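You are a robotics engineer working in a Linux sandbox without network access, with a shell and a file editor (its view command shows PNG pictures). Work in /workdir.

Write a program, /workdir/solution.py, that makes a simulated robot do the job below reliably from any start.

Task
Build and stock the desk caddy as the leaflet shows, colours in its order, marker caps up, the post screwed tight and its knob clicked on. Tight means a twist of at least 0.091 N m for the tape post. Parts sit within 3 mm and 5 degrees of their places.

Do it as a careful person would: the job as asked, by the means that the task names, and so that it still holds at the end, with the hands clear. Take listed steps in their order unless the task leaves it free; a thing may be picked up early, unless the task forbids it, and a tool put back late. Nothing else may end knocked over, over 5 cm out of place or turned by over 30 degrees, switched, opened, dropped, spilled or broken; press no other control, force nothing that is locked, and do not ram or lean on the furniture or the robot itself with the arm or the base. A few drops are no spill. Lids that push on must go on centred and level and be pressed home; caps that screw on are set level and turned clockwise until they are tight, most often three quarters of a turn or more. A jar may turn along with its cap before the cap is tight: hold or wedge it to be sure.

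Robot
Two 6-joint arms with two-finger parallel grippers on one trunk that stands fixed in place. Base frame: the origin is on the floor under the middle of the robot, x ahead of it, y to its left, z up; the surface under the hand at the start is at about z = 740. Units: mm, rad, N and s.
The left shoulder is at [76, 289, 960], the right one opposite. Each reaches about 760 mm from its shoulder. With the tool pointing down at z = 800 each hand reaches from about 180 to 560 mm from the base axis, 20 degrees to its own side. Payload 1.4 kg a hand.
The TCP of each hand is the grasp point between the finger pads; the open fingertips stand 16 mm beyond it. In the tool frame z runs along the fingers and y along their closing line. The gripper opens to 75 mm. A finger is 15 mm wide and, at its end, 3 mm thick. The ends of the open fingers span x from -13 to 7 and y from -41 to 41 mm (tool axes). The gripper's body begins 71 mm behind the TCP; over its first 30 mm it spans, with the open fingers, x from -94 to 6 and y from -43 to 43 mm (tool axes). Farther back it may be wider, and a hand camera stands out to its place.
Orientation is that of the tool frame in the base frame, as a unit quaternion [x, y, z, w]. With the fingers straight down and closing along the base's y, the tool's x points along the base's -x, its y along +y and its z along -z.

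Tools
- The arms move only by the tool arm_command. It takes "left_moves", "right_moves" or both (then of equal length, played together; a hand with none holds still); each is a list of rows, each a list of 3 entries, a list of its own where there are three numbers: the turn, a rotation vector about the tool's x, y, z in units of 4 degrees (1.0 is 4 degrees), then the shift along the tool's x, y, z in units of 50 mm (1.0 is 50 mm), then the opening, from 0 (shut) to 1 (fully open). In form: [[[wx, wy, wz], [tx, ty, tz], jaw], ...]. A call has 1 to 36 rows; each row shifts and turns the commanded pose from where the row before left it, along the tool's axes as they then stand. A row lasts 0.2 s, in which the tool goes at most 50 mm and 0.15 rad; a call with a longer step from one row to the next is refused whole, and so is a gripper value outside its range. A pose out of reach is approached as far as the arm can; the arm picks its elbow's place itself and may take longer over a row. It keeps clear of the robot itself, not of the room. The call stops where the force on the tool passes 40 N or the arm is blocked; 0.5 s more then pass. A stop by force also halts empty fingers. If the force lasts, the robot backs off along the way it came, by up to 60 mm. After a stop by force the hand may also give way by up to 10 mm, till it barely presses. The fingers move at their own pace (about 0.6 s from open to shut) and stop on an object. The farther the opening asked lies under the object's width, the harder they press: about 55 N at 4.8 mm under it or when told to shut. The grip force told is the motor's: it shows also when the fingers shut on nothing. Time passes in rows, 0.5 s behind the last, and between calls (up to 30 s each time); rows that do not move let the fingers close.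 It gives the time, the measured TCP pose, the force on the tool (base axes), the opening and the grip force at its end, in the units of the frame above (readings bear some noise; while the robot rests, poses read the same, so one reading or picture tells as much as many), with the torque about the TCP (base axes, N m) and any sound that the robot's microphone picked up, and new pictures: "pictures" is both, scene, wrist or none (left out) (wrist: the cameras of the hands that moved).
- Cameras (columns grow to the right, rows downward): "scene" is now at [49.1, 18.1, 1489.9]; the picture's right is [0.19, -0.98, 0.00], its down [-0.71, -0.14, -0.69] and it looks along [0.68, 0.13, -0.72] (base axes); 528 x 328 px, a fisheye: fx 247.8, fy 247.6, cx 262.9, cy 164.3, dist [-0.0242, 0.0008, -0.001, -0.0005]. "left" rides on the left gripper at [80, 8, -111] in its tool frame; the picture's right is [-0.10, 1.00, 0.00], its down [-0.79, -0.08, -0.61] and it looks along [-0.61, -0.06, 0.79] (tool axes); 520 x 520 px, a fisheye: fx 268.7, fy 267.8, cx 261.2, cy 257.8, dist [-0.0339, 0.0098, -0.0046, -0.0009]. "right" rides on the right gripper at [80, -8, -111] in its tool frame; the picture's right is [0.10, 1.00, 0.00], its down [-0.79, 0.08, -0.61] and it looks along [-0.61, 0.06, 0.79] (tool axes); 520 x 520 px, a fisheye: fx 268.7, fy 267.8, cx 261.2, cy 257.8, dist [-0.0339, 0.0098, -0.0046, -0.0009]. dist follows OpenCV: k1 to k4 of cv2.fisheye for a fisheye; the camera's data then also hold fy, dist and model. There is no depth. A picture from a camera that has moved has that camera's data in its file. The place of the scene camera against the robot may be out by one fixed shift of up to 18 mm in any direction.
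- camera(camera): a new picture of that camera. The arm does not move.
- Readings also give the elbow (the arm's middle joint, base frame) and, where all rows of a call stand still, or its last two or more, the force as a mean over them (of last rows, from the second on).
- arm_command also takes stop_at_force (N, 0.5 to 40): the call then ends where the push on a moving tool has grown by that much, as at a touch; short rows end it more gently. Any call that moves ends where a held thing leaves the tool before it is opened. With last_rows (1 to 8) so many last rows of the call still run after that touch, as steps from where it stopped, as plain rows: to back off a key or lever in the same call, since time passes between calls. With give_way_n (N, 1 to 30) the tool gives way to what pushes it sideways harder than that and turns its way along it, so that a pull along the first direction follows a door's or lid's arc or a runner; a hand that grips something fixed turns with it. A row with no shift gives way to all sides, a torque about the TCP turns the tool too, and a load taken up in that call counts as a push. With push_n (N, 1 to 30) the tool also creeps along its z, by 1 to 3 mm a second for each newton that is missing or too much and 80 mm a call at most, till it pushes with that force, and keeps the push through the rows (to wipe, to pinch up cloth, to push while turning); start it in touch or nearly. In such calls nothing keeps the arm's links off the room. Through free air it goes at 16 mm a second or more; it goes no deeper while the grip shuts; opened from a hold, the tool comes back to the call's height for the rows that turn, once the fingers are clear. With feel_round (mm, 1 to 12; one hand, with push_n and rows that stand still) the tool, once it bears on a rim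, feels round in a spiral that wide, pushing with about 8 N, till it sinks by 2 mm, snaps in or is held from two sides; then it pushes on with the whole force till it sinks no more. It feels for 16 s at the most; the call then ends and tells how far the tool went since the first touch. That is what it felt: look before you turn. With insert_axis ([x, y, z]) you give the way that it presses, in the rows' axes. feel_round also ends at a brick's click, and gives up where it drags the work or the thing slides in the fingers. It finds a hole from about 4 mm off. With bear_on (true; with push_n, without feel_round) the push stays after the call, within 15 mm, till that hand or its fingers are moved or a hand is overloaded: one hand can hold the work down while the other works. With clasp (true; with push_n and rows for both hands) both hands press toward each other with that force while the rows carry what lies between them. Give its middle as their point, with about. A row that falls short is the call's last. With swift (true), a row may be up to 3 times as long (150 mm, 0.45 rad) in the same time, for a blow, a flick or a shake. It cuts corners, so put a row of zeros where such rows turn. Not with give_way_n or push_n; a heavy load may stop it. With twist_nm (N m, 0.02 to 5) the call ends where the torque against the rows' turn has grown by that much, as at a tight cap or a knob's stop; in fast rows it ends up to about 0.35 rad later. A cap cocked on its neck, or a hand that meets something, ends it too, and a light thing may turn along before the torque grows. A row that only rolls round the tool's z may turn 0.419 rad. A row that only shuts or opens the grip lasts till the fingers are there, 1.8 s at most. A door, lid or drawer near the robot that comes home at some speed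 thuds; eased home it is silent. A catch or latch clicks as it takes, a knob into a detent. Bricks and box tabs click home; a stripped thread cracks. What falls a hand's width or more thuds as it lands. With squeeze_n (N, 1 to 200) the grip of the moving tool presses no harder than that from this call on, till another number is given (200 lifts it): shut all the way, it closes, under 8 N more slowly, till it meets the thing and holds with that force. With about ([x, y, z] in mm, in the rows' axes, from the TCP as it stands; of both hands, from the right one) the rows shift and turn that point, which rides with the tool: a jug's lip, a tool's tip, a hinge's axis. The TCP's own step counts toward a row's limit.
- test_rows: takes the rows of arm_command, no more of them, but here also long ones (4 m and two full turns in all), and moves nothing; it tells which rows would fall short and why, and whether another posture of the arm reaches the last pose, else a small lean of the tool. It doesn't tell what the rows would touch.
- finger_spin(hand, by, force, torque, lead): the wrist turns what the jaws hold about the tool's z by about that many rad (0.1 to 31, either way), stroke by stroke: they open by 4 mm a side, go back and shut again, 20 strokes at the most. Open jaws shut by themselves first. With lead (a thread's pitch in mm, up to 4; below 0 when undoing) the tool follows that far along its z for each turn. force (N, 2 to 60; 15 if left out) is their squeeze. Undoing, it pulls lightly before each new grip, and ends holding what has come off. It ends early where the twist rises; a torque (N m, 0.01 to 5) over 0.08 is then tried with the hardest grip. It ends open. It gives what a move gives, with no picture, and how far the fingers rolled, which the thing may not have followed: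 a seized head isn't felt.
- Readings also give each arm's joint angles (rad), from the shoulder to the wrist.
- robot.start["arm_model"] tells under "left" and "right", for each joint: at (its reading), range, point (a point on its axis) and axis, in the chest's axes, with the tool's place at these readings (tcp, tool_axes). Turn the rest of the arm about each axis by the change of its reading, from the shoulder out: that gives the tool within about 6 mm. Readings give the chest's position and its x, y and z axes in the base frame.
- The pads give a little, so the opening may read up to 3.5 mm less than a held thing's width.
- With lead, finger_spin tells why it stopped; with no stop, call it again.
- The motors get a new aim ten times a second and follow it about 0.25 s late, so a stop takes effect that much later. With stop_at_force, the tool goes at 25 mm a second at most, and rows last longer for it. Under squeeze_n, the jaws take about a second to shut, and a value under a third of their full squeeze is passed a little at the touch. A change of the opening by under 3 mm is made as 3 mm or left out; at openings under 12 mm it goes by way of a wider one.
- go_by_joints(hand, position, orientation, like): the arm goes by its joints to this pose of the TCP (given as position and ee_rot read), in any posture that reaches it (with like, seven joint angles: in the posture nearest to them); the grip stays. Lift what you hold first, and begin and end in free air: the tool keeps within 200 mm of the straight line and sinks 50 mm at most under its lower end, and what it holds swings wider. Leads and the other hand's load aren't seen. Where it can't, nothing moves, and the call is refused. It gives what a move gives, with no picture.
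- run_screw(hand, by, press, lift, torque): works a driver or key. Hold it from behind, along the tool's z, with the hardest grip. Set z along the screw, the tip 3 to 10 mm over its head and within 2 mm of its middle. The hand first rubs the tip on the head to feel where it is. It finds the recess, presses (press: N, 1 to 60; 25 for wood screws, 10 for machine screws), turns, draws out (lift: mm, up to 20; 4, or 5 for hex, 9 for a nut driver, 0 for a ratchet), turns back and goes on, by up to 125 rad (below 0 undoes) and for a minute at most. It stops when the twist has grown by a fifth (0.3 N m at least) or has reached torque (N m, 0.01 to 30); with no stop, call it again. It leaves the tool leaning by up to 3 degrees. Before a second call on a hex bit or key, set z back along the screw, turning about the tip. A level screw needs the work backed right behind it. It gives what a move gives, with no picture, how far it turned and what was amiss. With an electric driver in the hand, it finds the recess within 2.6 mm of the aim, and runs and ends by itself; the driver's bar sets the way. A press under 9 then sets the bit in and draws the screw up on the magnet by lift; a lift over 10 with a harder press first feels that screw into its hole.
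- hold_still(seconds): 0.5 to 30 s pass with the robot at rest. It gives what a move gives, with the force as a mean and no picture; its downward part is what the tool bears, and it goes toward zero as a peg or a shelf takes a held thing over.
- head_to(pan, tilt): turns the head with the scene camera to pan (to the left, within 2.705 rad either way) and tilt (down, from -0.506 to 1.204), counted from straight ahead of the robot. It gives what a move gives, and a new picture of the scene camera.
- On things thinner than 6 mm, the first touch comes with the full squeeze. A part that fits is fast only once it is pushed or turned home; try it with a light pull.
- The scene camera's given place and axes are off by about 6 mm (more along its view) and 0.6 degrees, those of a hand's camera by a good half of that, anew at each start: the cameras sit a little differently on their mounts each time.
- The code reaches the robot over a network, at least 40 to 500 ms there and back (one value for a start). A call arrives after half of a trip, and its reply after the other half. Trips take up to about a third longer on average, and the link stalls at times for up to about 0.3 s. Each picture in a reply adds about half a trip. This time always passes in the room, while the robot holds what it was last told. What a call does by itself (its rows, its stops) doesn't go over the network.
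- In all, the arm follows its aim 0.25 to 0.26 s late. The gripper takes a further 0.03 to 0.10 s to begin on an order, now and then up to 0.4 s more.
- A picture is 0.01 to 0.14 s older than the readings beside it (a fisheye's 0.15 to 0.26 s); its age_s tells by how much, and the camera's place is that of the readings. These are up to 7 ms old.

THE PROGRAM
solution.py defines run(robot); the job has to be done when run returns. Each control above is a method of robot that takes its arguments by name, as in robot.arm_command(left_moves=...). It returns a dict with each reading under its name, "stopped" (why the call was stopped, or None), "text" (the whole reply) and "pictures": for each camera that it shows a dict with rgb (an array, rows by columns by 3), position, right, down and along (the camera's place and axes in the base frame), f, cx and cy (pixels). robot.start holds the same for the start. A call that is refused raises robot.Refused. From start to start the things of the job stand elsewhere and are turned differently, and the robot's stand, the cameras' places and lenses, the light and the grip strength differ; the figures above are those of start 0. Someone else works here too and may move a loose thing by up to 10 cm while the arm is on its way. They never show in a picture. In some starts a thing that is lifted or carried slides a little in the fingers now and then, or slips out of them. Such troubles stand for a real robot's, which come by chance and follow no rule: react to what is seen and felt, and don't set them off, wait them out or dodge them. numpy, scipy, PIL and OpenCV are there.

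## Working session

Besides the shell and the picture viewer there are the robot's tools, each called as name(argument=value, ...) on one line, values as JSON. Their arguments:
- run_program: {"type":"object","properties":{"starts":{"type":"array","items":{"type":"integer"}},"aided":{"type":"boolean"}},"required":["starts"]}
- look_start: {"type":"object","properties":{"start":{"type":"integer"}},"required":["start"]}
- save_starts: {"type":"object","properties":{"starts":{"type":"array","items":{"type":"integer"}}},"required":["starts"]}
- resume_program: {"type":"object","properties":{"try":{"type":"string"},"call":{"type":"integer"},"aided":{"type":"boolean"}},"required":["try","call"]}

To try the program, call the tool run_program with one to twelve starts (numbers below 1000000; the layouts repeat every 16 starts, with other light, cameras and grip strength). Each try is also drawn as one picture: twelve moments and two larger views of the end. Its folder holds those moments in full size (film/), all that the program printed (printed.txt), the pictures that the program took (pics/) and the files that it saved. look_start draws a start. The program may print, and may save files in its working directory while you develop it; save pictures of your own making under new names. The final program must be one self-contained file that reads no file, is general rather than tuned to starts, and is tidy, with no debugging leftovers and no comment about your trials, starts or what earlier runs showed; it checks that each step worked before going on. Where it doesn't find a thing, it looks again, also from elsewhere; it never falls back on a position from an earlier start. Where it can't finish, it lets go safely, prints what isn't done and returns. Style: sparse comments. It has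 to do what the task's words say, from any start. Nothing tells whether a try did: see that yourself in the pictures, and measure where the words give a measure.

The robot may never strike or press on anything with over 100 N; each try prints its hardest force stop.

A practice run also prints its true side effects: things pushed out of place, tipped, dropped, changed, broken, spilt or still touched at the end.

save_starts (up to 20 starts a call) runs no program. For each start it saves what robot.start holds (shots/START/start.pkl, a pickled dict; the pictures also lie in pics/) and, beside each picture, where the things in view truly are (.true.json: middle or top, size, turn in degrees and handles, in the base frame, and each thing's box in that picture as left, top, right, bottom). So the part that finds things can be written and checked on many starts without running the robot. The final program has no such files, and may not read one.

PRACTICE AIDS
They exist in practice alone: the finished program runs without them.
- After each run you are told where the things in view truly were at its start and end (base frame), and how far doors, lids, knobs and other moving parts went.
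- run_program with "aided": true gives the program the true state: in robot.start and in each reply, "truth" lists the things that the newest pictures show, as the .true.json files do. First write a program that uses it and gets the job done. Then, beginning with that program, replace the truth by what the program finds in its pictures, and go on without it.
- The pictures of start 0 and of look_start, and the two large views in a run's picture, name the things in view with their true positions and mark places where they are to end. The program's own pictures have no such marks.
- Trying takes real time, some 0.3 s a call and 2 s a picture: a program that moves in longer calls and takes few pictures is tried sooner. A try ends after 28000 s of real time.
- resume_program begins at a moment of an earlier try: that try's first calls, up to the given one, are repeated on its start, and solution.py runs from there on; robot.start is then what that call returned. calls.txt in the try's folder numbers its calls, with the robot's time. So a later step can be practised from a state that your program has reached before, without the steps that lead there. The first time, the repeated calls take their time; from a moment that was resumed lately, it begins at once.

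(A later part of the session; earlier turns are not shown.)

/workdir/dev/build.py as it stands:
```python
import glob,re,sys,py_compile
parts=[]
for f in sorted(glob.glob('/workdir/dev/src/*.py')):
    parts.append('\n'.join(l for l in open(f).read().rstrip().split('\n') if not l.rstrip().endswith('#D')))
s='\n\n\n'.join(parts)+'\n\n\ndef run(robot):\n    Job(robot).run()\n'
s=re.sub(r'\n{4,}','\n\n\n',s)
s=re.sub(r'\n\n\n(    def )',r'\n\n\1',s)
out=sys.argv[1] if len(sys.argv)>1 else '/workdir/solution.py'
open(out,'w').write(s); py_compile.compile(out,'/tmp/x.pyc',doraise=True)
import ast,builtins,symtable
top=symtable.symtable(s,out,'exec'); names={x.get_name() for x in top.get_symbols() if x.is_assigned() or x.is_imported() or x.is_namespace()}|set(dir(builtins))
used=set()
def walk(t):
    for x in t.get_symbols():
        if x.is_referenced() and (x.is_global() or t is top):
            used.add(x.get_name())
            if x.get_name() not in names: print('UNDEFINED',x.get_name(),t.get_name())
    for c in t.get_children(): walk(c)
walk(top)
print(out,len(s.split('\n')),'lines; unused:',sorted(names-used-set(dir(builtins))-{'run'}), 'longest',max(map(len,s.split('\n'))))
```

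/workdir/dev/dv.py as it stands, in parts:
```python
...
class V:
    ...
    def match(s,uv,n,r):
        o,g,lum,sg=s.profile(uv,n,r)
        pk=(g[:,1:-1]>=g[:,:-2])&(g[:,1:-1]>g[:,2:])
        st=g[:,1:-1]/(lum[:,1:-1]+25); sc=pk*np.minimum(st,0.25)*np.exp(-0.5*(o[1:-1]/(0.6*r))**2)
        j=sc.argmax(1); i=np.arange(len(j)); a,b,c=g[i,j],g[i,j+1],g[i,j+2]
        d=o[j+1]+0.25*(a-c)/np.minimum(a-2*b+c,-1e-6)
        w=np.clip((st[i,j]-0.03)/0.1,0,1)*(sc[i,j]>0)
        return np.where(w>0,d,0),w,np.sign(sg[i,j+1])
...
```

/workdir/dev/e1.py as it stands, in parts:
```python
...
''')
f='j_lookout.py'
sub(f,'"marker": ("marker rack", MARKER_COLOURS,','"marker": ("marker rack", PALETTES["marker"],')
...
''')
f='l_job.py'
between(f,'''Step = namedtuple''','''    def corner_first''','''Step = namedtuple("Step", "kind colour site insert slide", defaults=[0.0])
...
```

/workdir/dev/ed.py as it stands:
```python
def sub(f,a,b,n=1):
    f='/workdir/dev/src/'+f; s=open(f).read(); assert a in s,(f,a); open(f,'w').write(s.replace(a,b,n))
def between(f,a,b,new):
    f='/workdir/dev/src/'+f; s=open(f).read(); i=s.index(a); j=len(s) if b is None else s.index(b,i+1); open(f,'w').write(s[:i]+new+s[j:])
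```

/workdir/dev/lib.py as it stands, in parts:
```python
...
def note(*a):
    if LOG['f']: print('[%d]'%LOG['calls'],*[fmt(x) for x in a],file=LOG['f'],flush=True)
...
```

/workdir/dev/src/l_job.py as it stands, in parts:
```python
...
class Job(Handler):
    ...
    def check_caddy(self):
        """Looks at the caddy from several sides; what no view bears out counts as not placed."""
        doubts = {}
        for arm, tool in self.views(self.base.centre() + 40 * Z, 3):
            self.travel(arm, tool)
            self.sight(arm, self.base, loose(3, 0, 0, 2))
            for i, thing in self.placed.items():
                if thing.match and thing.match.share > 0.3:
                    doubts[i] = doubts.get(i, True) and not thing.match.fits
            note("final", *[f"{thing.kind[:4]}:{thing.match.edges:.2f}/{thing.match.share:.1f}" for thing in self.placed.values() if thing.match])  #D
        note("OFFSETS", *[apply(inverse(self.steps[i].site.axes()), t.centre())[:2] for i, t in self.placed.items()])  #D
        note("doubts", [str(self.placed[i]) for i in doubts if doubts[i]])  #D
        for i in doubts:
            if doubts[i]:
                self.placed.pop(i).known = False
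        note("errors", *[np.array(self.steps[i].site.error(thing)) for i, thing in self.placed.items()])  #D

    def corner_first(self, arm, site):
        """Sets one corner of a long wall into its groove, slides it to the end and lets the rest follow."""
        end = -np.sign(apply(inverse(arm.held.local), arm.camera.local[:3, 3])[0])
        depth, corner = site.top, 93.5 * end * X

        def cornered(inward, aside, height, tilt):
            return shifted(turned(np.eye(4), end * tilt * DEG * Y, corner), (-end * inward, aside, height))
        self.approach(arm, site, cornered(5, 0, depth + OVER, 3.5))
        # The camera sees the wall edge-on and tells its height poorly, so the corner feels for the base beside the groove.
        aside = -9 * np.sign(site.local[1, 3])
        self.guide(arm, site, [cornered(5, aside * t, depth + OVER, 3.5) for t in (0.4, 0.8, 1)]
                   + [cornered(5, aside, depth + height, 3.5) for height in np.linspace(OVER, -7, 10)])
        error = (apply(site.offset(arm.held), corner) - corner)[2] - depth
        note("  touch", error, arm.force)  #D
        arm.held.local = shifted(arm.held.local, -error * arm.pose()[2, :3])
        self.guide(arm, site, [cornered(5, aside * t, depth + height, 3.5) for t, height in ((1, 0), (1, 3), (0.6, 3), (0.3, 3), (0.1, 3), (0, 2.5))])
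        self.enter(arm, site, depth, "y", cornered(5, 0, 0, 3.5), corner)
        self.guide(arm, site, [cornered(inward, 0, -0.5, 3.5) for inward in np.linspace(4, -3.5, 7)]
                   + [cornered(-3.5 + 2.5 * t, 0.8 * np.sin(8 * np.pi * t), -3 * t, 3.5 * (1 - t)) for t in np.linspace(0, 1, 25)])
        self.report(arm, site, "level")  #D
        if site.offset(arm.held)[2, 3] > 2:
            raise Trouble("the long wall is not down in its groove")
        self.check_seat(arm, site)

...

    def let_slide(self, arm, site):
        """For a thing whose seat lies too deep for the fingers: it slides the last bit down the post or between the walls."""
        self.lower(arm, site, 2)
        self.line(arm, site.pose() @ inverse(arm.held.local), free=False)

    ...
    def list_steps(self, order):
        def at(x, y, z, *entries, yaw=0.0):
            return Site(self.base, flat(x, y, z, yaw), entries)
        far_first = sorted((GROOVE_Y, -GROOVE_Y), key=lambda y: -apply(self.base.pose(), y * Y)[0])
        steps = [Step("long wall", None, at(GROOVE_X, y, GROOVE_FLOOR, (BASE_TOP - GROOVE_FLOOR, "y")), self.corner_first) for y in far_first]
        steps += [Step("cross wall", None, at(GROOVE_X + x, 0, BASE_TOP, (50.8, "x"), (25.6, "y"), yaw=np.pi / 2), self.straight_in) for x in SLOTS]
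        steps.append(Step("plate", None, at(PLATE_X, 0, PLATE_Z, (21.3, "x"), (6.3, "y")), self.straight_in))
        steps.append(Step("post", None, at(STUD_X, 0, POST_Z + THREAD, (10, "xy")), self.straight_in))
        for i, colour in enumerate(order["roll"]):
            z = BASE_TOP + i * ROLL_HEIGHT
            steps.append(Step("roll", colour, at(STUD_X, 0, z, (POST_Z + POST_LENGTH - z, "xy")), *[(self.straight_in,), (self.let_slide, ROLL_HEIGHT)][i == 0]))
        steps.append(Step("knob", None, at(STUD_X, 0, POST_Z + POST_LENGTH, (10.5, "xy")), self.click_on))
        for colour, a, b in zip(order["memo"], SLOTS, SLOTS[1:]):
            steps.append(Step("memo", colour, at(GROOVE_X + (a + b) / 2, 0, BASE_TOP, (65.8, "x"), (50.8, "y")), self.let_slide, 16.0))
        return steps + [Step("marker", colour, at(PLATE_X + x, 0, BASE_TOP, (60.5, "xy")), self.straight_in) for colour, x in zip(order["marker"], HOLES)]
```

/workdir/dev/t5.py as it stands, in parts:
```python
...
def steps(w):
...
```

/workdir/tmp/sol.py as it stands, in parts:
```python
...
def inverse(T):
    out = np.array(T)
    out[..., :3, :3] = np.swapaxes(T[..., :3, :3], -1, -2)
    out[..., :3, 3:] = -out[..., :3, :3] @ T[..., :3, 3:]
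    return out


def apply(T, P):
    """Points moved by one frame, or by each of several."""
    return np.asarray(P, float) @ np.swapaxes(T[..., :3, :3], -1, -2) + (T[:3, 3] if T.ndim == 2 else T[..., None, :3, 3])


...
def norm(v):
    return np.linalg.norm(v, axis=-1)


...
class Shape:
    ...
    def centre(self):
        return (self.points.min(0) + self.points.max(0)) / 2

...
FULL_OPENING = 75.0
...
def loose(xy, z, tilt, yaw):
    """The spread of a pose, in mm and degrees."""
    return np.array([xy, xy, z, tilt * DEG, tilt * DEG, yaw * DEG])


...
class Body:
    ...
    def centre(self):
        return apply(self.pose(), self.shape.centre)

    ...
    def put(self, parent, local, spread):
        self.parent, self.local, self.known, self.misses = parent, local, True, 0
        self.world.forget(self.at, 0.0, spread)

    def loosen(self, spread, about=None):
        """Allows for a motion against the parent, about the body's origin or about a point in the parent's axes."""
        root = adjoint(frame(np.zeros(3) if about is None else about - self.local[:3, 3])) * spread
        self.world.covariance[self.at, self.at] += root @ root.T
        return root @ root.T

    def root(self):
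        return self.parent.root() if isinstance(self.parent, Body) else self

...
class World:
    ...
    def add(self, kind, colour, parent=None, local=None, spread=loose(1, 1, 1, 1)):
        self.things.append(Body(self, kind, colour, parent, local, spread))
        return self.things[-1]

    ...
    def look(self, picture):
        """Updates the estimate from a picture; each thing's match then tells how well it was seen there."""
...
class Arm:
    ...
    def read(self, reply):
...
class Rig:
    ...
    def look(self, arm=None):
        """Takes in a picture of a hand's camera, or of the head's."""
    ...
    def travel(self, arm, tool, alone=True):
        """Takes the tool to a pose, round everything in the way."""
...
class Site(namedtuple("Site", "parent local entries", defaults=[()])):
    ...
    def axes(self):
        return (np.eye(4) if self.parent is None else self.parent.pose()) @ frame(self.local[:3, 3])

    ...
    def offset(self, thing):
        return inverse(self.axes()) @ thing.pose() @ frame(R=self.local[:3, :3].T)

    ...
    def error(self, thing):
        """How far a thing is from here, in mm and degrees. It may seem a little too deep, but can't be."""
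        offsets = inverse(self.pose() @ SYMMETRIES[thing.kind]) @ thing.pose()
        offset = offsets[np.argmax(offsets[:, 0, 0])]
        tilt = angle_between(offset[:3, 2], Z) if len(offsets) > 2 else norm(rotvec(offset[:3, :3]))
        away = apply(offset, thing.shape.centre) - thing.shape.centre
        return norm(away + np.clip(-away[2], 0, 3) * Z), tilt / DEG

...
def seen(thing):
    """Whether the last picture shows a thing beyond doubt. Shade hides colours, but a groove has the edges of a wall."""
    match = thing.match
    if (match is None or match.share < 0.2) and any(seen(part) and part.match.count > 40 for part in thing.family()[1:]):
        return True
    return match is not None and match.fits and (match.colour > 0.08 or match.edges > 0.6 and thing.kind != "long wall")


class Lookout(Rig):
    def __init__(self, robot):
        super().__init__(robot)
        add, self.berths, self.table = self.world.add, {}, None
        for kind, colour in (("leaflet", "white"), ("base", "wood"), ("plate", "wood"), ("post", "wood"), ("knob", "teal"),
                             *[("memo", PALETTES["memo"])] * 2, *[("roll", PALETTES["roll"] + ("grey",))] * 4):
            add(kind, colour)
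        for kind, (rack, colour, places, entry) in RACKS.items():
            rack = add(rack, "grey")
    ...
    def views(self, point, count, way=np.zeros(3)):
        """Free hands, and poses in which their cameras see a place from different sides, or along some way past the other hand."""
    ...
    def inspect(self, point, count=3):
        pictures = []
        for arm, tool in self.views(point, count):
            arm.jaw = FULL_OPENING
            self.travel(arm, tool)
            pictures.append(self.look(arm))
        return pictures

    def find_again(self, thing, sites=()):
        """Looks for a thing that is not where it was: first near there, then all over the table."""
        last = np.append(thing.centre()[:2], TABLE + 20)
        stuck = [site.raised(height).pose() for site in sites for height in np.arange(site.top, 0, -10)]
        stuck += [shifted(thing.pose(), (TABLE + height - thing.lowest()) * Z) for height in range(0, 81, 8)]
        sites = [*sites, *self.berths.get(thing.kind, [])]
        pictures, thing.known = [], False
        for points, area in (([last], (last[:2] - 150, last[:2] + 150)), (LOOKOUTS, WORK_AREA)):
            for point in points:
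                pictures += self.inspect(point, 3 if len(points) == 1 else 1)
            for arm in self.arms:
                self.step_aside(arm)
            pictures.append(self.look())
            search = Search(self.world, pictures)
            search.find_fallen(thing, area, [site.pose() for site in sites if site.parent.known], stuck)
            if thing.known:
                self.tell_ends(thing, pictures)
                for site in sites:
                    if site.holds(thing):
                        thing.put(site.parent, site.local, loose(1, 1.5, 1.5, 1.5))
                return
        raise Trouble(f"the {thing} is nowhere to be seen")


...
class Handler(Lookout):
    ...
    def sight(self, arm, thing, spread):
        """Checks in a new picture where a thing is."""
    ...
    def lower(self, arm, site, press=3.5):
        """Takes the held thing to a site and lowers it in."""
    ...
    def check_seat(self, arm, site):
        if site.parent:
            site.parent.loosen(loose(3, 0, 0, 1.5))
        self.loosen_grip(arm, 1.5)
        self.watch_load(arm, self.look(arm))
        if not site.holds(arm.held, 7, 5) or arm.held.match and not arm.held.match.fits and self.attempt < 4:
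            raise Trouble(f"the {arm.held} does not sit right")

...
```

```bash
cd /workdir/dev; cat > off.py <<'EOF'
import numpy as np,sys,glob,pickle,re
G=-37.3; S=np.array((-81.7,-52.6,-23.6,81.7))+G; PX=(S[2]+S[3])/2
np.set_printoptions(precision=1,suppress=True,linewidth=220,floatmode='fixed')
def load(d):
    f=open(d+'/truth.pkl','rb'); out=[]
    while True:
        try: out.append(pickle.load(f))
        except EOFError: return out
def offsets(truth):
    T={}
    for t in truth: T.setdefault(t['name'],[]).append(t)
    if 'caddy base' not in T: return {}
    b=T['caddy base'][0]; c=np.array(b['centre'][:2])
    def rel(t,yaw):
        a=np.radians(yaw); return (np.array(t['centre'][:2])-c)@np.array([[np.cos(a),-np.sin(a)],[np.sin(a),np.cos(a)]])
    def cost(yaw):
        e=0
        for t in T.get('caddy cross wall',[]):
            p=rel(t,yaw); e+=min(p[1]**2,4)
        for n in T:
            if 'post' in n or 'knob' in n:
                p=rel(T[n][0],yaw); e+=3*min(p[1]**2,4)
        return e+(yaw-b['yaw'])**2
    yaw=min(b['yaw']+np.linspace(-.5,.5,11),key=cost); out={}
    for k,n,x in [('plate','marker plate',PX),('red','red felt marker',PX-32),('blue','blue felt marker',PX),('green','green felt marker',PX+32),('yellow','yellow memo block',(S[0]+S[1])/2),('pink','pink memo block',(S[1]+S[2])/2)]:
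        if n in T:
            p=rel(T[n][0],yaw)-(x,0)
            if abs(p).max()<6 and T[n][0]['centre'][2]<818: out[k]=p
    return out
if __name__=='__main__':
    E,Tt=[],[]
    for d in sorted(glob.glob('/workdir/runs/%03d_*'%int(sys.argv[1]))):
        L=load(d); log=open(d+'/log.txt').read()
        m=re.search(r'\[(\d+)\] OFFSETS (.*)',log); call=int(m[1]); est=np.array([x.split() for x in re.findall(r'\((.*?)\)',m[2])],float)[[6,15,16,17,13,14]]
        last={}
        for c,t in L:
            if c<=call: last.update(offsets(t))
        tr=np.array([last[k] for k in('plate','red','blue','green','yellow','pink')])
        print(d[-3:],'true',*tr,'worst %.1f'%np.linalg.norm(tr,axis=1).max()); print('    est ',*est,'worst %.1f'%np.linalg.norm(est,axis=1).max())
        E.append(est); Tt.append(tr)
    E,Tt=np.array(E),np.array(Tt)
    print('true mean',*Tt.mean(0)); print('true sd  ',*Tt.std(0)); print('est mean ',*E.mean(0)); print('est sd   ',*E.std(0)); print('diff sd  ',*(E-Tt).std(0))
EOF
python off.py 52
```

```text
400 true [ 0.2 -0.8] [-0.8  0.0] [-0.7  0.2] [ 0.2 -1.6] [ 0.4 -1.5] [-1.6 -0.1] worst 1.6
    est  [-0.8 -0.4] [-0.8 -0.5] [-0.6 -0.1] [ 0.6 -0.7] [ 0.7 -1.4] [-1.3 -0.3] worst 1.6
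401 true [ 0.2 -0.0] [-0.1 -0.2] [ 0.2 -0.0] [-0.4  1.2] [-2.3 -0.4] [-1.2 -0.9] worst 2.4
    est  [-0.9 -0.2] [-0.5  0.4] [-0.0  0.4] [-0.3  0.6] [-1.8 -1.0] [-1.2 -0.5] worst 2.1
402 true [-0.7  0.3] [-0.8  0.4] [-0.7  0.3] [-0.8 -0.8] [ 0.3 -1.5] [-1.7 -1.4] worst 2.2
    est  [0.2 0.0] [-0.1  0.3] [-0.5 -0.3] [-0.4 -0.1] [ 1.0 -1.3] [-1.6 -1.4] worst 2.1
403 true [-1.5  1.3] [-0.5  0.7] [-1.2  0.4] [-1.2  1.3] [ 0.6 -0.8] [-0.3 -1.0] worst 2.0
    est  [-0.2  0.7] [-0.8 -0.1] [-0.9  0.6] [-0.9  1.6] [ 0.7 -1.0] [-0.2 -1.0] worst 1.8
404 true [0.2 0.8] [-0.7 -0.1] [-1.0 -0.0] [0.0 0.9] [-1.3 -1.1] [-1.7 -1.3] worst 2.2
    est  [0.3 0.6] [-0.2  0.6] [-0.5 -0.1] [0.0 0.4] [-1.1 -0.6] [-0.6 -1.0] worst 1.3
405 true [0.3 0.9] [0.1 0.8] [ 0.2 -0.0] [0.6 1.1] [-1.5 -1.5] [-0.1 -0.1] worst 2.1
    est  [0.2 0.7] [-0.4  0.8] [-0.9  0.9] [-0.2  1.4] [-1.9 -1.1] [-0.5  0.3] worst 2.2
406 true [-1.6  2.1] [-1.8  1.6] [-0.7  1.0] [-2.4  1.7] [-0.3 -1.5] [ 0.9 -0.8] worst 3.0
    est  [-0.3 -0.4] [-0.7  0.6] [-0.8  0.5] [-1.5  0.9] [-0.3 -1.0] [ 0.9 -1.3] worst 1.7
407 true [-0.7  2.3] [0.3 1.5] [0.3 1.3] [-0.7  2.2] [ 0.3 -1.2] [ 2.3 -1.3] worst 2.7
    est  [0.5 1.0] [0.4 1.3] [-0.2  1.3] [-0.6  1.5] [ 0.3 -1.1] [ 1.6 -1.2] worst 2.0
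409 true [-1.6  2.1] [-1.8  1.8] [-1.6  2.1] [-1.3  2.5] [-1.1  1.0] [-1.2 -1.3] worst 2.8
    est  [0.3 0.7] [-1.4  1.0] [-1.1  1.3] [-1.0  0.9] [-0.6  0.8] [-1.0 -1.7] worst 2.0
410 true [ 1.2 -0.1] [0.8 0.0] [ 0.2 -0.2] [ 0.6 -0.3] [-0.1  2.2] [1.3 1.8] worst 2.2
    est  [-0.0 -0.7] [-0.4 -0.2] [-0.4 -0.5] [ 0.3 -0.5] [0.2 1.3] [1.2 0.7] worst 1.4
411 true [0.2 0.2] [-0.0  1.1] [0.2 0.2] [0.3 0.4] [ 0.2 -2.2] [ 0.2 -1.3] worst 2.2
    est  [-0.5  0.6] [-0.7  0.9] [-0.6  0.8] [-0.0  0.4] [-0.2 -1.0] [ 0.5 -0.6] worst 1.1
413 true [0.2 0.1] [ 0.1 -0.4] [0.2 0.1] [ 0.4 -0.3] [-1.1 -0.6] [-2.0 -0.5] worst 2.1
    est  [-0.5  0.8] [-0.9 -0.4] [-0.5  0.7] [ 0.5 -0.4] [-1.0  0.0] [-1.9  0.2] worst 1.9
true mean [-0.3  0.8] [-0.4  0.6] [-0.4  0.4] [-0.4  0.7] [-0.5 -0.8] [-0.4 -0.7]
true sd   [0.9 1.0] [0.8 0.7] [0.6 0.7] [0.9 1.2] [0.9 1.2] [1.3 0.9]
est mean  [-0.1  0.3] [-0.5  0.4] [-0.6  0.5] [-0.3  0.5] [-0.3 -0.6] [-0.3 -0.6]
est sd    [0.4 0.6] [0.4 0.6] [0.3 0.6] [0.6 0.8] [0.9 0.8] [1.1 0.7]
diff sd   [1.1 0.9] [0.7 0.5] [0.5 0.5] [0.4 0.7] [0.3 0.5] [0.4 0.5]
```

```bash
cd /workdir/dev; cat > _t.py <<'EOF'
import numpy as np,glob,re
np.set_printoptions(precision=1,suppress=True,linewidth=220,floatmode='fixed')
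R={}
for d in sorted(glob.glob('/workdir/runs/052_*')):
    if d.endswith('410'): continue
    ck=0; last={}
    for l in open(d+'/log.txt'):
        m=re.search(r'checkpoint (\d+)',l)
        if m:
            for k,v in last.items(): R.setdefault((int(m[1])-1,k),[]).append(v)
            last={}
        m=re.search(r'\]\s+(ready|down|seen|released) \((.*?)\)',l)
        if m: last[m[1]]=np.array(m[2].split(),float)
        m=re.search(r'plan .* (left|right) .* lean (\S+)',l)
        if m: last['lean']=np.array([float(m[2]),m[1]=='left'])
for (i,k),v in sorted(R.items()):
    if i in(2,6,13,14,15,16,17): print(i,k.ljust(9),np.mean(v,0),np.std(v,0))
EOF
python _t.py; awk '/checkpoint 15/,/checkpoint 18/' ../runs/052_start409/log.txt | cut -c1-150
```

```text
2 down      [ 0.3  0.3 -0.1  0.0 -0.1 -0.0] [0.4 0.3 0.9 0.1 0.1 0.1]
2 lean      [17.3  1.0] [8.6 0.0]
2 ready     [-0.2 -1.4 -1.6 -0.3  0.0  0.0] [0.7 1.0 1.4 0.2 0.2 0.1]
2 released  [ 0.3  0.0  0.1 -0.0  0.2  0.1] [0.1 0.3 0.3 0.2 0.2 0.4]
2 seen      [ 0.1  0.8 -0.5 -0.4 -0.1  0.0] [0.4 0.8 0.9 0.6 0.1 0.1]
6 down      [ 0.2  1.4  0.7  0.3 -0.1  0.0] [0.7 0.4 1.2 0.1 0.2 0.1]
6 lean      [22.3  0.8] [13.4  0.4]
6 ready     [-0.3 -0.5 -1.2 -0.1  0.1 -0.0] [0.4 0.9 1.8 0.2 0.2 0.1]
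6 released  [ 0.4  0.1 -0.5  0.1 -0.2 -0.1] [0.5 0.7 0.2 0.3 0.2 0.2]
6 seen      [ 0.2  0.8  1.3  0.4  0.2 -0.0] [0.9 0.7 1.4 0.2 0.4 0.2]
13 down      [-0.7 -0.8 -3.2 -0.1  0.1  0.0] [0.6 0.5 0.9 0.1 0.1 0.1]
13 lean      [23.6  0.9] [10.7  0.3]
13 ready     [-0.8 -0.9 -1.8 -0.2  0.1  0.1] [0.7 1.0 1.6 0.2 0.2 0.1]
13 released  [-0.1 -0.1  0.1 -0.2 -0.1  0.1] [0.4 0.5 0.3 0.6 0.6 0.2]
14 down      [-0.1 -0.5 -2.7 -0.1  0.0  0.0] [0.6 0.6 0.7 0.2 0.1 0.0]
14 lean      [25.5  0.9] [12.3  0.3]
14 ready     [-0.6 -1.5 -1.5 -0.3  0.1  0.1] [0.9 0.8 1.9 0.2 0.2 0.1]
14 released  [-0.6 -0.2 -0.1 -0.1 -0.1  0.1] [0.3 0.4 0.2 0.6 0.2 0.3]
15 down      [-1.0  1.2  1.3  0.2  0.2  0.0] [0.6 0.9 0.6 0.2 0.1 0.1]
15 lean      [35.9  0.0] [11.8  0.0]
15 ready     [ 0.5 -1.0 -0.7 -0.1 -0.1  0.0] [0.5 0.7 1.3 0.1 0.2 0.0]
15 released  [ 0.7  0.1  1.0 -0.1  0.3  0.0] [0.3 0.5 0.3 0.2 0.2 0.0]
15 seen      [-1.2  1.3  1.6  0.2  0.2 -0.0] [1.8 2.7 0.4 1.3 0.8 0.2]
16 down      [-0.9  1.1  1.2  0.2  0.2  0.1] [0.5 0.6 0.6 0.1 0.1 0.1]
16 lean      [32.7  0.0] [10.3  0.0]
16 ready     [ 0.3 -0.4 -0.8 -0.1 -0.0  0.0] [0.7 0.8 1.4 0.2 0.1 0.1]
16 released  [ 0.8 -0.0  0.9 -0.1  0.3  0.0] [0.3 0.4 0.2 0.2 0.3 0.0]
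16 seen      [-1.2  1.3  1.4  0.2  0.2  0.0] [1.2 1.5 0.4 0.6 0.6 0.1]
17 down      [-1.2  1.3  1.5  0.3  0.2  0.0] [0.7 0.9 0.6 0.2 0.2 0.1]
17 lean      [28.6  0.0] [10.9  0.0]
17 ready     [ 0.2 -1.2 -0.7 -0.2 -0.0  0.1] [0.7 0.7 1.3 0.2 0.1 0.1]
17 released  [ 0.5 -0.1  1.0  0.0  0.2  0.0] [0.5 0.4 0.4 0.2 0.1 0.0]
17 seen      [-1.0  1.6  1.7  0.2  0.2  0.0] [0.8 1.2 0.5 0.7 0.3 0.1]
[660] === checkpoint 15
[661] plan red marker right 1.26 lean 50.00 (-5.4 0.0 112.5) None 
[666]   sight red marker <e0.84 c0.93 s0.75 n126>
[668]   sight red marker <e0.73 c0.94 s0.76 n126>
[669]    settle (0.8 0.0 -0.1)
[669]   at grasp (-0.0 -0.8 0.2 -0.0 0.0 -0.2)
[670]   width 12.70 grip 33.00
[672]   held <e0.75 c0.75 s0.85 n132> width 12.70 (0.6 0.0 -2.0 -0.0 -1.1 0.1)
[675]   sight base <e0.74 c0.32 s0.12 n87>
[675]   approach <e0.89 c0.78 s0.92 n143> (-6.0 -2.7 14.2 -0.0 0.3 0.7) grip (0.9 0.0 -2.4 0.0 -1.5 -0.0)
[677]   sight base <e0.78 c0.36 s0.14 n105>
[677]   approach <e0.90 c0.80 s0.87 n136> (1.2 1.1 -2.4 0.0 0.1 -0.2) grip (0.9 0.0 -2.3 0.0 -1.6 -0.0)
[678]   ready (0.1 0.1 -1.9 -0.0 0.0 -0.0)
[679]   entry 60.50 (-0.1 1.3 52.4) (0.6 0.2 0.9)
[680]   stage 32.36 (0.3 -0.2 33.8) (-0.1 0.5 2.2)
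[681]   stage 12.36 (0.0 -0.0 13.3) (0.1 -0.5 1.9)
[682]   stage -3.50 (-0.8 0.9 0.8) (-0.2 -0.7 3.2)
[682]   down (-0.8 0.9 0.8 0.0 0.1 -0.1) force (-0.2 -0.7 3.2)
[683]   seen (-5.4 4.6 1.7 1.9 1.8 0.1) force (0.2 -0.1 2.9)
[687]   sight red marker <e0.79 c0.93 s0.54 n91>
[687]   released (1.1 0.4 1.0 0.1 0.5 -0.0)
[687] === checkpoint 16
[688] plan blue marker right 1.31 lean 45.00 (-4.9 0.0 112.9) None 
[691]   sight blue marker <e0.68 c0.90 s0.26 n44>
[693]   sight blue marker <e0.59 c0.50 s0.17 n28>
[694]    settle (-0.7 0.6 -1.4)
[695]    settle (0.8 -1.2 -0.5)
[695]   at grasp (1.0 -1.0 -0.3 0.2 -0.0 0.0)
[696]   width 12.70 grip 33.40
[698]   held <e0.78 c0.74 s0.56 n93> width 12.70 (-1.4 0.0 2.1 0.0 2.2 -0.0)
[701]   sight base <e0.57 c0.36 s0.21 n153>
[701]   approach <e0.84 c0.82 s0.83 n138> (-3.4 1.6 14.2 2.1 1.8 0.5) grip (0.5 0.2 0.9 0.1 -0.7 -0.1)
[703]   sight base <e0.59 c0.46 s0.24 n177>
[703]   approach <e0.87 c0.82 s0.83 n138> (-0.4 0.8 1.8 0.4 0.2 0.1) grip (0.6 0.2 0.8 0.2 -1.0 -0.1)
[704]   ready (0.0 -0.8 0.3 -0.1 -0.0 0.1)
[705]   entry 60.50 (0.4 -0.3 50.9) (-0.8 -0.5 0.6)
[706]   stage 30.94 (0.4 0.1 33.3) (0.3 0.3 1.7)
[707]   stage 10.94 (0.3 -0.1 12.3) (0.3 -1.0 1.5)
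[708]   stage -3.50 (-0.7 1.2 0.7) (1.4 1.0 4.2)
[708]   down (-0.7 1.2 0.7 0.2 0.2 0.1) force (1.4 1.0 4.2)
[709]   seen (-4.3 4.8 0.9 1.6 1.7 -0.1) force (0.9 0.7 2.7)
[713]   sight blue marker <e0.88 c0.89 s0.52 n89>
[713]   released (1.2 -0.2 0.8 -0.0 0.7 0.0)
[713] === checkpoint 17
[714] plan green marker right 1.35 lean 45.00 (-4.9 0.0 112.9) None 
[717]   sight green marker <e0.83 c0.93 s0.75 n126>
[719]   sight green marker <e0.78 c0.82 s0.75 n126>
[720]    settle (-0.6 -0.2 -0.2)
[720]   at grasp (0.3 0.6 -0.1 0.1 0.0 -0.2)
[721]   width 12.40 grip 32.50
[723]   held <e0.85 c0.83 s0.83 n138> width 12.70 (-0.3 -0.0 -1.1 -0.0 -0.9 0.0)
[726]   sight base <e0.85 c0.36 s0.26 n196>
[726]   approach <e0.83 c0.75 s0.86 n142> (-2.0 -2.5 11.0 0.3 0.0 0.5) grip (0.2 0.0 -1.9 0.0 -1.5 -0.0)
[728]   sight base <e0.87 c0.30 s0.28 n211>
[728]   approach <e0.85 c0.84 s0.84 n139> (0.9 -0.4 -1.4 0.2 0.1 -0.1) grip (0.4 0.0 -2.3 0.0 -1.8 -0.0)
[729]   ready (-0.3 -2.4 -1.6 -0.4 0.2 0.2)
[730]   entry 60.50 (-0.4 0.5 54.3) (-0.7 -1.0 1.1)
[731]   stage 34.27 (0.4 -0.4 35.1) (0.9 -0.1 2.0)
[732]   stage 14.27 (0.0 -0.4 15.5) (0.8 0.5 1.8)
[733]   stage -3.50 (-1.2 1.7 1.6) (1.1 0.9 3.8)
[733]   down (-1.2 1.7 1.6 0.4 0.3 0.1) force (1.1 0.9 3.8)
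[734]   seen (-1.7 2.9 2.1 1.3 0.6 0.3) force (0.9 0.7 2.6)
[738]   sight green marker <e0.86 c0.92 s0.54 n91>
[738]   released (1.2 0.1 1.2 -0.2 0.2 -0.0)
[738] === checkpoint 18
```

```bash
cd /workdir/runs; for d in 052_*; do echo "== $d"; awk '{print} /checkpoint 2$/{exit}' $d/log.txt | grep -E "plan|touch|level|seen|released|TROUBLE" | cut -c1-120; done
```

```text
== 052_start400
[34] plan long wall left 1.75 lean 0.00 (-6.0 0.0 50.8) None 
[50]   touch -1.17 (1.8 -1.8 5.2)
[53]   level (0.6 -0.2 -0.8 0.1 0.0 0.0) force (2.0 -3.1 1.2)
[54]   seen (0.9 0.0 -1.5 0.1 -0.7 0.0) force (2.8 -3.2 1.1)
[58]   released (0.3 0.2 -1.4 -0.1 -0.2 0.0)
[59] plan long wall left 1.80 lean 0.00 (3.0 0.0 50.8) None 
[75]   touch 0.43 (1.0 -0.3 4.2)
[78]   level (0.7 0.7 -0.9 0.1 -0.0 -0.0) force (2.3 -4.8 1.9)
[79]   seen (0.5 0.1 -0.8 -0.2 -0.3 -0.0) force (2.9 -4.2 1.1)
[83]   released (0.4 0.6 -0.3 0.5 -0.2 0.0)
== 052_start401
[34] plan long wall left 1.53 lean 30.00 (-0.5 0.0 49.9) None 
[50]   touch -1.59 (2.3 0.1 4.1)
[53]   level (-0.0 0.6 -0.3 0.1 0.2 0.1) force (3.0 -2.7 4.5)
[54]   seen (1.1 0.1 -1.1 -0.2 -0.5 0.2) force (2.2 -2.8 4.4)
[58]   released (0.7 0.5 -0.1 -0.2 -0.7 0.2)
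[59] plan long wall left 1.75 lean 10.00 (1.8 0.0 50.7) None 
[75]   touch 0.19 (2.0 -0.8 5.2)
[78]   level (-1.1 0.6 0.1 0.1 0.6 0.0) force (4.9 -4.1 1.0)
[79]   seen (-0.4 -0.1 0.3 0.0 0.2 -0.1) force (3.8 -4.0 1.7)
[83]   released (-0.0 0.6 0.3 0.6 -0.3 0.1)
== 052_start402
[34] plan long wall right 1.80 lean 0.00 (3.0 0.0 50.8) None 
[51]   touch -1.57 (2.0 1.3 5.6)
[54]   level (-0.9 0.1 -0.3 0.1 -0.2 -0.2) force (2.7 2.3 4.5)
[55]   seen (0.4 0.2 -1.3 0.1 0.5 -0.1) force (2.3 3.7 2.9)
[59]   released (-0.3 0.2 -0.8 -0.3 -0.2 -0.1)
[60] plan long wall right 1.80 lean 0.00 (3.0 0.0 50.8) None 
[76]   touch 1.21 (-0.5 -0.1 5.1)
[79]   level (-0.5 -0.0 -1.3 -0.0 -0.1 0.1) force (4.0 4.1 4.8)
[80]   seen (-1.1 0.3 -0.8 0.0 0.5 0.0) force (3.7 3.6 3.8)
[84]   released (-0.8 -0.2 -0.3 -0.5 0.1 -0.1)
== 052_start403
[34] plan long wall right 0.83 lean 50.00 (20.4 0.0 48.3) None 
[51]   touch -1.22 (-1.7 0.0 1.8)
[54]   level (-2.6 1.2 0.1 0.4 0.5 0.3) force (-4.6 -2.7 2.1)
[55]   seen (-0.8 0.4 -0.1 0.3 0.5 0.0) force (-4.9 -2.1 2.8)
[59]   released (-0.0 0.5 -0.8 -0.5 -0.0 -0.1)
[60] plan long wall left 1.75 lean 0.00 (-6.0 0.0 50.8) None 
[80]   touch -1.87 (2.0 -1.3 5.0)
[87]   level (-0.7 -1.0 0.9 0.0 1.0 -0.1) force (-5.2 0.8 2.0)
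[88]   seen (-1.3 -0.3 0.6 0.2 0.9 -0.3) force (-4.0 1.3 1.5)
[92]   released (0.0 0.4 -0.1 0.7 -0.2 -0.1)
== 052_start404
[34] plan long wall left 1.65 lean 20.00 (0.6 0.0 50.4) None 
[51]   touch -1.26 (3.9 -2.7 3.4)
[55]   level (-0.8 0.7 -0.3 0.1 0.6 0.1) force (3.5 -3.3 0.7)
[56]   seen (1.4 0.3 -1.0 -0.1 -0.8 0.1) force (3.1 -2.6 1.2)
[60]   released (-0.3 0.3 -0.7 -0.5 0.2 -0.1)
[61] plan long wall left 1.75 lean 10.00 (1.8 0.0 50.7) None 
[77]   touch 0.69 (-2.0 1.9 4.3)
[80]   level (0.3 0.5 -1.2 -0.1 0.1 -0.0) force (6.8 -5.1 0.7)
[81]   seen (-0.3 0.6 -1.2 0.2 0.7 -0.2) force (7.5 -4.6 1.0)
[85]   released (0.5 0.1 -0.4 0.3 -0.2 -0.1)
== 052_start405
[34] plan long wall left 1.65 lean 20.00 (0.6 0.0 50.4) None 
[50]   touch -1.72 (-0.9 0.8 4.2)
[53]   level (0.2 0.1 -0.6 0.1 0.1 0.1) force (1.6 -1.4 4.0)
[54]   seen (-0.4 0.7 1.7 0.3 0.1 0.0) force (2.2 -1.4 4.1)
[58]   released (-0.5 0.1 -2.3 -0.7 1.0 -0.2)
[59] plan long wall left 1.80 lean 0.00 (3.0 0.0 50.8) None 
[76]   touch 0.59 (1.7 -1.8 5.2)
[80]   level (2.4 2.3 6.5 1.3 0.3 -0.4) force (5.8 -7.1 3.4)
[80] TROUBLE the long wall is not down in its groove
[96]   touch -1.48 (5.0 -3.7 4.6)
[103]   level (1.7 2.9 9.4 1.6 0.6 -0.6) force (4.9 -7.3 4.5)
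[103] TROUBLE the long wall is not down in its groove
[110] plan long wall left 2.46 lean 4.25 (4.4 0.1 51.7) (369.6 99.1 745.1) 
[124]   released (-0.1 0.3 -1.2 -0.5 -0.3 0.2)
[124] plan long wall left 1.65 lean 20.00 (0.6 0.0 50.4) None 
[140]   touch -0.39 (-1.7 1.8 3.7)
[143]   level (-0.3 0.4 -1.1 0.0 0.4 0.0) force (2.3 -2.2 5.1)
[144]   seen (-0.1 0.3 -0.6 0.2 0.2 -0.1) force (2.4 -2.4 3.0)
[148]   released (-0.1 -0.2 -0.5 -0.6 0.3 -0.3)
== 052_start406
[34] plan long wall left 1.75 lean 10.00 (1.8 0.0 50.7) None 
[50]   touch -2.71 (3.8 -1.7 5.3)
[53]   level (-0.4 0.3 -0.1 0.3 0.7 0.0) force (-5.9 0.9 2.4)
[54]   seen (-0.0 0.5 -1.3 0.4 0.2 -0.2) force (-7.2 1.0 2.0)
[58]   released (-0.0 0.5 -1.1 0.2 -0.2 0.0)
[59] plan long wall left 1.80 lean 0.00 (3.0 0.0 50.8) None 
[76]   touch 0.33 (1.3 -0.2 4.3)
[79]   level (0.0 -0.2 -1.2 -0.1 0.3 -0.0) force (0.3 -0.8 2.3)
[80]   seen (0.3 0.2 -1.0 0.1 -0.2 -0.0) force (0.4 -1.6 2.9)
[84]   released (0.3 0.2 -0.4 0.1 -0.4 0.1)
== 052_start407
[34] plan long wall right 0.60 lean 50.00 (8.4 0.0 48.3) None 
[51]   touch -1.57 (-1.8 -0.8 2.6)
[56]   level (-1.2 1.1 0.6 0.4 -0.3 0.1) force (-7.9 -0.6 2.2)
[57]   seen (-0.4 0.1 -0.1 0.2 0.4 0.1) force (-8.4 -0.9 1.2)
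[61]   released (-0.2 0.1 -2.7 -0.2 -0.9 0.2)
[62] plan long wall right 1.53 lean 30.00 (6.5 0.0 49.9) None 
[79]   touch -1.11 (2.9 0.6 3.5)
[83]   level (-0.5 0.3 -0.3 0.4 -0.5 0.2) force (-6.3 -1.2 2.0)
[84]   seen (-3.1 0.2 0.3 0.1 1.4 0.2) force (-5.9 -0.6 1.5)
[88]   released (-0.3 0.3 -0.7 0.1 -0.5 0.1)
== 052_start409
[34] plan long wall left 1.70 lean 10.00 (-7.2 0.0 50.7) None 
[50]   touch -3.51 (3.0 -1.2 4.7)
[53]   level (-0.9 -0.1 0.8 -0.2 0.8 0.1) force (1.9 -2.1 3.8)
[54]   seen (-0.1 0.2 -1.1 -0.3 0.1 -0.2) force (2.2 -1.1 3.5)
[58]   released (0.5 0.5 -1.3 0.2 -0.3 0.1)
[59] plan long wall left 1.80 lean 0.00 (3.0 0.0 50.8) None 
[76]   touch 1.25 (1.7 -1.4 4.6)
[81]   level (-1.1 0.5 -0.7 0.2 0.7 0.0) force (0.2 -1.0 2.8)
[82]   seen (0.2 -0.1 -0.8 0.1 -0.2 -0.2) force (-0.3 -0.4 1.8)
[86]   released (0.1 0.2 -0.5 0.4 -0.2 -0.1)
== 052_start410
[34] plan long wall left 0.93 lean 20.00 (5.4 0.0 50.4) None 
[52]   touch -3.22 (-4.5 2.3 4.8)
[55]   level (-0.6 -0.2 2.0 -0.0 0.8 0.1) force (1.8 0.4 -1.3)
[55] TROUBLE the long wall is not down in its groove
[71]   touch -3.70 (0.6 -0.1 3.9)
[74]   level (-0.9 -0.6 2.5 -0.4 0.8 0.1) force (5.0 -0.2 -0.5)
[74] TROUBLE the long wall is not down in its groove
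[81] plan long wall left 1.76 lean 19.62 (5.7 -0.0 52.2) (310.6 81.2 743.8) 
[95]   released (0.2 0.1 -0.5 0.6 0.1 0.2)
[95] plan long wall left 1.69 lean 10.00 (4.2 0.0 50.7) None 
[111]   touch -4.38 (6.0 -3.9 4.1)
[114]   level (1.4 -0.2 3.1 -0.5 -0.8 0.0) force (6.6 -6.9 1.4)
[114] TROUBLE the long wall is not down in its groove
[130]   touch -3.52 (-4.1 4.3 3.4)
[133]   level (0.9 -0.9 2.4 -0.4 -0.9 0.1) force (4.4 -4.9 1.6)
[133] TROUBLE the long wall is not down in its groove
[140] plan long wall left 2.28 lean 7.74 (4.8 -0.1 49.6) (310.8 81.1 744.2) 
[154]   released (-0.2 -0.3 0.0 0.5 0.0 0.0)
[154] plan long wall right 1.65 lean 20.00 (0.6 0.0 50.4) None 
[173]   touch -0.57 (3.2 2.5 4.9)
[176]   level (0.5 0.3 -0.1 0.1 -0.0 -0.2) force (2.1 1.5 -0.3)
[177]   seen (0.7 -0.1 -0.9 0.2 -0.4 -0.1) force (1.8 1.3 -0.4)
[181]   released (-0.7 0.4 -0.6 1.0 0.3 0.1)
[182] plan long wall left 0.73 lean 20.00 (5.4 0.0 50.4) None 
[201]   touch 0.59 (-1.4 0.6 5.3)
[204]   level (-0.1 0.2 0.6 0.2 0.4 0.2) force (1.8 0.2 -0.6)
[205]   seen (-0.1 0.2 -0.4 -0.1 -0.0 0.2) force (3.0 -0.5 -0.4)
[209]   released (0.1 0.4 0.5 0.1 -0.4 0.3)
== 052_start411
[34] plan long wall right 1.09 lean 50.00 (8.4 0.0 48.3) None 
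[52]   touch -2.97 (1.6 0.1 2.6)
[55]   level (-2.4 1.3 1.6 0.5 0.3 0.1) force (-1.6 -0.8 2.9)
[56]   seen (-1.1 0.4 1.0 0.3 0.2 0.0) force (-5.5 -1.7 1.5)
[60] TROUBLE the long wall is not where it was
[78] plan long wall right 1.39 lean 40.00 (7.5 0.0 49.2) None 
[83] TROUBLE the long wall is not where it was
[100] plan long wall right 1.39 lean 40.00 (7.5 0.0 49.2) None 
[116]   touch -1.14 (-5.7 -2.2 2.2)
[119]   level (-1.2 1.2 0.2 0.0 -0.2 -0.1) force (-7.2 -3.1 1.0)
[120]   seen (-1.4 0.4 -0.5 -0.1 0.5 -0.1) force (-8.6 -1.6 2.5)
[124]   released (0.1 0.2 1.1 -0.3 0.5 -0.3)
== 052_start413
[34] plan long wall right 1.53 lean 30.00 (6.5 0.0 49.9) None 
[50]   touch -2.09 (-0.3 -0.3 3.9)
[53]   level (-1.0 0.3 -0.1 -0.3 0.0 0.0) force (1.9 1.0 3.0)
[54]   seen (-2.0 0.4 0.8 -0.6 1.1 -0.3) force (2.6 1.1 4.0)
[58]   released (-0.7 0.6 -1.0 0.0 0.0 -0.1)
[59] plan long wall right 1.65 lean 20.00 (5.4 0.0 50.4) None 
[75]   touch -0.07 (-1.3 -0.9 3.9)
[78]   level (-0.0 0.7 -0.2 -0.4 -0.4 -0.0) force (6.0 4.6 1.7)
[79]   seen (-2.1 0.2 0.2 -0.8 1.0 -0.2) force (4.3 3.4 2.0)
[83]   released (-0.0 -0.2 -0.4 -0.0 -0.1 -0.0)
```

```bash
cd /workdir/dev; cat > _e.py <<'EOF'
from ed import *
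sub('j_lookout.py','''class Lookout(Rig):''','''def vote(thing):
    """1 if the last picture bears a thing out, -1 if it speaks against it, 0 if too little of it shows."""
    share = thing.match.share if thing.match else 0.0
    return int(share > 0.15) if seen(thing) else -int(share > 0.3)


class Lookout(Rig):''')
sub('j_lookout.py','''    def find_again(self, thing, sites=()):
        """Looks for a thing that is not where it was: first near there, then all over the table."""
''','''    def still_seated(self, thing):
        """Whether views from other sides show a doubted thing in its rack or on the caddy after all."""
        votes = 0
        for arm, tool in self.views(thing.centre(), 3):
            arm.jaw = FULL_OPENING
            self.travel(arm, tool)
            thing.root().loosen(loose(1, 0, 0, 1))
            thing.known = True
            self.look(arm)
            note("  seated?", thing, thing.match)  #D
            thing.known, votes = False, votes + vote(thing)
        return votes > 0

    def find_again(self, thing, sites=()):
        """Looks for a thing that is not where it was: first near there, then all over the table."""
        thing.known = thing.parent is not None and self.still_seated(thing)
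        if thing.known:
            return
''')
sub('j_lookout.py','''        pictures, thing.known = [], False
''','''        pictures = []
''')
between('l_job.py','''        doubts = {}''','''    def corner_first''','''        votes = {i: set() for i in self.placed}
        for arm, tool in self.views(self.base.centre() + 40 * Z, 3):
            self.travel(arm, tool)
            self.sight(arm, self.base, loose(3, 0, 0, 2))
            for i, thing in self.placed.items():
                votes[i].add(vote(thing))
            note("final", *[f"{thing.kind[:4]}:{thing.match.edges:.2f}/{thing.match.share:.2f}/{vote(thing)}" for thing in self.placed.values() if thing.match])  #D
        note("OFFSETS", *[apply(inverse(self.steps[i].site.axes()), t.centre())[:2] for i, t in self.placed.items()])  #D
        note("doubts", [str(self.placed[i]) for i in votes if sum(votes[i]) < 0])  #D
        for i in votes:
            if sum(votes[i]) < 0:
                self.placed.pop(i).known = False
        note("errors", *[np.array(self.steps[i].site.error(thing)) for i, thing in self.placed.items()])  #D

''')
sub('l_job.py','''        if site.offset(arm.held)[2, 3] > 2:
            raise''','''        # A late touch may only mean that the wall has turned between the pads.
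        if site.offset(arm.held)[2, 3] > 2 + np.clip(-error - 1.5, 0, 2):
            raise''')
sub('l_job.py','''    def let_slide(''','''    def stand_in(self, arm, site):
        """For a thing with play in its place: pressing it down would push it aside."""
        self.lower(arm, site, -2)
        self.check_seat(arm, site)

    def let_slide(''')
sub('l_job.py','''(60.5, "xy")), self.straight_in)''','''(60.5, "xy")), self.stand_in)''')
EOF
python _e.py && python build.py ../tmp/sol.py; sed -n '/def still_seated/,$p' src/j_lookout.py; grep -n "known = \|known, " src/[ijkl]_*.py | cut -c1-200
```

```text
UNDEFINED self top
../tmp/sol.py 2562 lines; unused: [] longest 161
    def still_seated(self, thing):
        """Whether views from other sides show a doubted thing in its rack or on the caddy after all."""
        votes = 0
        for arm, tool in self.views(thing.centre(), 3):
            arm.jaw = FULL_OPENING
            self.travel(arm, tool)
            thing.root().loosen(loose(1, 0, 0, 1))
            thing.known = True
            self.look(arm)
            note("  seated?", thing, thing.match)  #D
            thing.known, votes = False, votes + vote(thing)
        return votes > 0

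    def find_again(self, thing, sites=()):
        """Looks for a thing that is not where it was: first near there, then all over the table."""
        thing.known = thing.parent is not None and self.still_seated(thing)
        if thing.known:
            return
        last = np.append(thing.centre()[:2], TABLE + 20)
        stuck = [site.raised(height).pose() for site in sites for height in np.arange(site.top, 0, -10)]
        stuck += [shifted(thing.pose(), (TABLE + height - thing.lowest()) * Z) for height in range(0, 81, 8)]
        sites = [*sites, *self.berths.get(thing.kind, [])]
        pictures = []
        for points, area in (([last], (last[:2] - 150, last[:2] + 150)), (LOOKOUTS, WORK_AREA)):
            for point in points:
                pictures += self.inspect(point, 3 if len(points) == 1 else 1)
            for arm in self.arms:
                self.step_aside(arm)
            pictures.append(self.look())
            search = Search(self.world, pictures)
            search.find_fallen(thing, area, [site.pose() for site in sites if site.parent.known], stuck)
            note("find again", thing, np.array(search.last), thing.known and thing.pose()[:3])  #D
            if thing.known:
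                self.tell_ends(thing, pictures)
                for site in sites:
                    if site.holds(thing):
                        thing.put(site.parent, site.local, loose(1, 1.5, 1.5, 1.5))
                return
        raise Trouble(f"the {thing} is nowhere to be seen")
src/i_rig.py:35:                thing.parent, thing.local, thing.known = None, shifted(thing.pose(), (TABLE - thing.lowest()) * Z), False
src/j_lookout.py:167:                        thing.known, thing.misses = True, -1000
src/j_lookout.py:204:            thing.known = True
src/j_lookout.py:207:            thing.known, votes = False, votes + vote(thing)
src/j_lookout.py:212:        thing.known = thing.parent is not None and self.still_seated(thing)
src/k_handler.py:84:        things[0].known = any(arm.held is things[0] for arm in self.arms)
src/k_handler.py:153:            lost.known = root.parent is not None
src/k_handler.py:211:            thing.known = thing.root().parent is not None
src/k_handler.py:296:            thing.known = False
src/k_handler.py:329:                arm.held, thing.parent, thing.local, thing.known = None, None, pose, False
src/l_job.py:113:                self.placed.pop(i).known = False
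```

```bash
cd /workdir/dev; cat > _e.py <<'EOF'
from ed import *
sub('j_lookout.py','''        thing.known = thing.parent is not None and self.still_seated(thing)
        if thing.known:
            return
''','')
sub('j_lookout.py','''        pictures = []
        for points, area in''','''        pictures, thing.known = [], False
        for points, area in''')
sub('j_lookout.py','''                        thing.put(site.parent, site.local, loose(1, 1.5, 1.5, 1.5))
                return
''','''                        thing.put(site.parent, site.local, loose(1, 1.5, 1.5, 1.5))
            if thing.known or thing.parent and self.still_seated(thing):
                return
''')
sub('j_lookout.py','''        """Whether views from other sides show a doubted thing in its rack or on the caddy after all."""''','''        """Whether a thing that is too well hidden for a search shows in its rack or on the caddy after all."""''')
sub('j_lookout.py','''        return votes > 0
''','''        thing.known = votes > 0
        return thing.known
''')
EOF
python _e.py && python build.py ../tmp/sol.py; sed -n '/def still_seated/,$p' src/j_lookout.py; ls ../runs/052_start402/ck* | tail -3; tail -5 ../runs/052_start402/calls.txt; sed -n 778,784p ../runs/052_start402/calls.txt | cut -c1-120
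```

```text
UNDEFINED self top
../tmp/sol.py 2561 lines; unused: [] longest 161
    def still_seated(self, thing):
        """Whether a thing that is too well hidden for a search shows in its rack or on the caddy after all."""
        votes = 0
        for arm, tool in self.views(thing.centre(), 3):
            arm.jaw = FULL_OPENING
            self.travel(arm, tool)
            thing.root().loosen(loose(1, 0, 0, 1))
            thing.known = True
            self.look(arm)
            note("  seated?", thing, thing.match)  #D
            thing.known, votes = False, votes + vote(thing)
        thing.known = votes > 0
        return thing.known

    def find_again(self, thing, sites=()):
        """Looks for a thing that is not where it was: first near there, then all over the table."""
        last = np.append(thing.centre()[:2], TABLE + 20)
        stuck = [site.raised(height).pose() for site in sites for height in np.arange(site.top, 0, -10)]
        stuck += [shifted(thing.pose(), (TABLE + height - thing.lowest()) * Z) for height in range(0, 81, 8)]
        sites = [*sites, *self.berths.get(thing.kind, [])]
        pictures, thing.known = [], False
        for points, area in (([last], (last[:2] - 150, last[:2] + 150)), (LOOKOUTS, WORK_AREA)):
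            for point in points:
                pictures += self.inspect(point, 3 if len(points) == 1 else 1)
            for arm in self.arms:
                self.step_aside(arm)
            pictures.append(self.look())
            search = Search(self.world, pictures)
            search.find_fallen(thing, area, [site.pose() for site in sites if site.parent.known], stuck)
            note("find again", thing, np.array(search.last), thing.known and thing.pose()[:3])  #D
            if thing.known:
                self.tell_ends(thing, pictures)
                for site in sites:
                    if site.holds(thing):
                        thing.put(site.parent, site.local, loose(1, 1.5, 1.5, 1.5))
            if thing.known or thing.parent and self.still_seated(thing):
                return
        raise Trouble(f"the {thing} is nowhere to be seen")
../runs/052_start402/ck_0730.pkl
../runs/052_start402/ck_0755.pkl
../runs/052_start402/ck_0781.pkl
1287 3176.7 s arm_command
1288 3177.7 s arm_command
1289 3179.1 s go_by_joints
1290 3182.5 s arm_command
1291 3182.8 s camera
778 1607.1 s arm_command
779 1608.3 s arm_command
780 1610.9 s arm_command
781 1611.9 s arm_command
782 1613.7 s go_by_joints
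783 1620.6 s arm_command
784 1621.6 s arm_command
```

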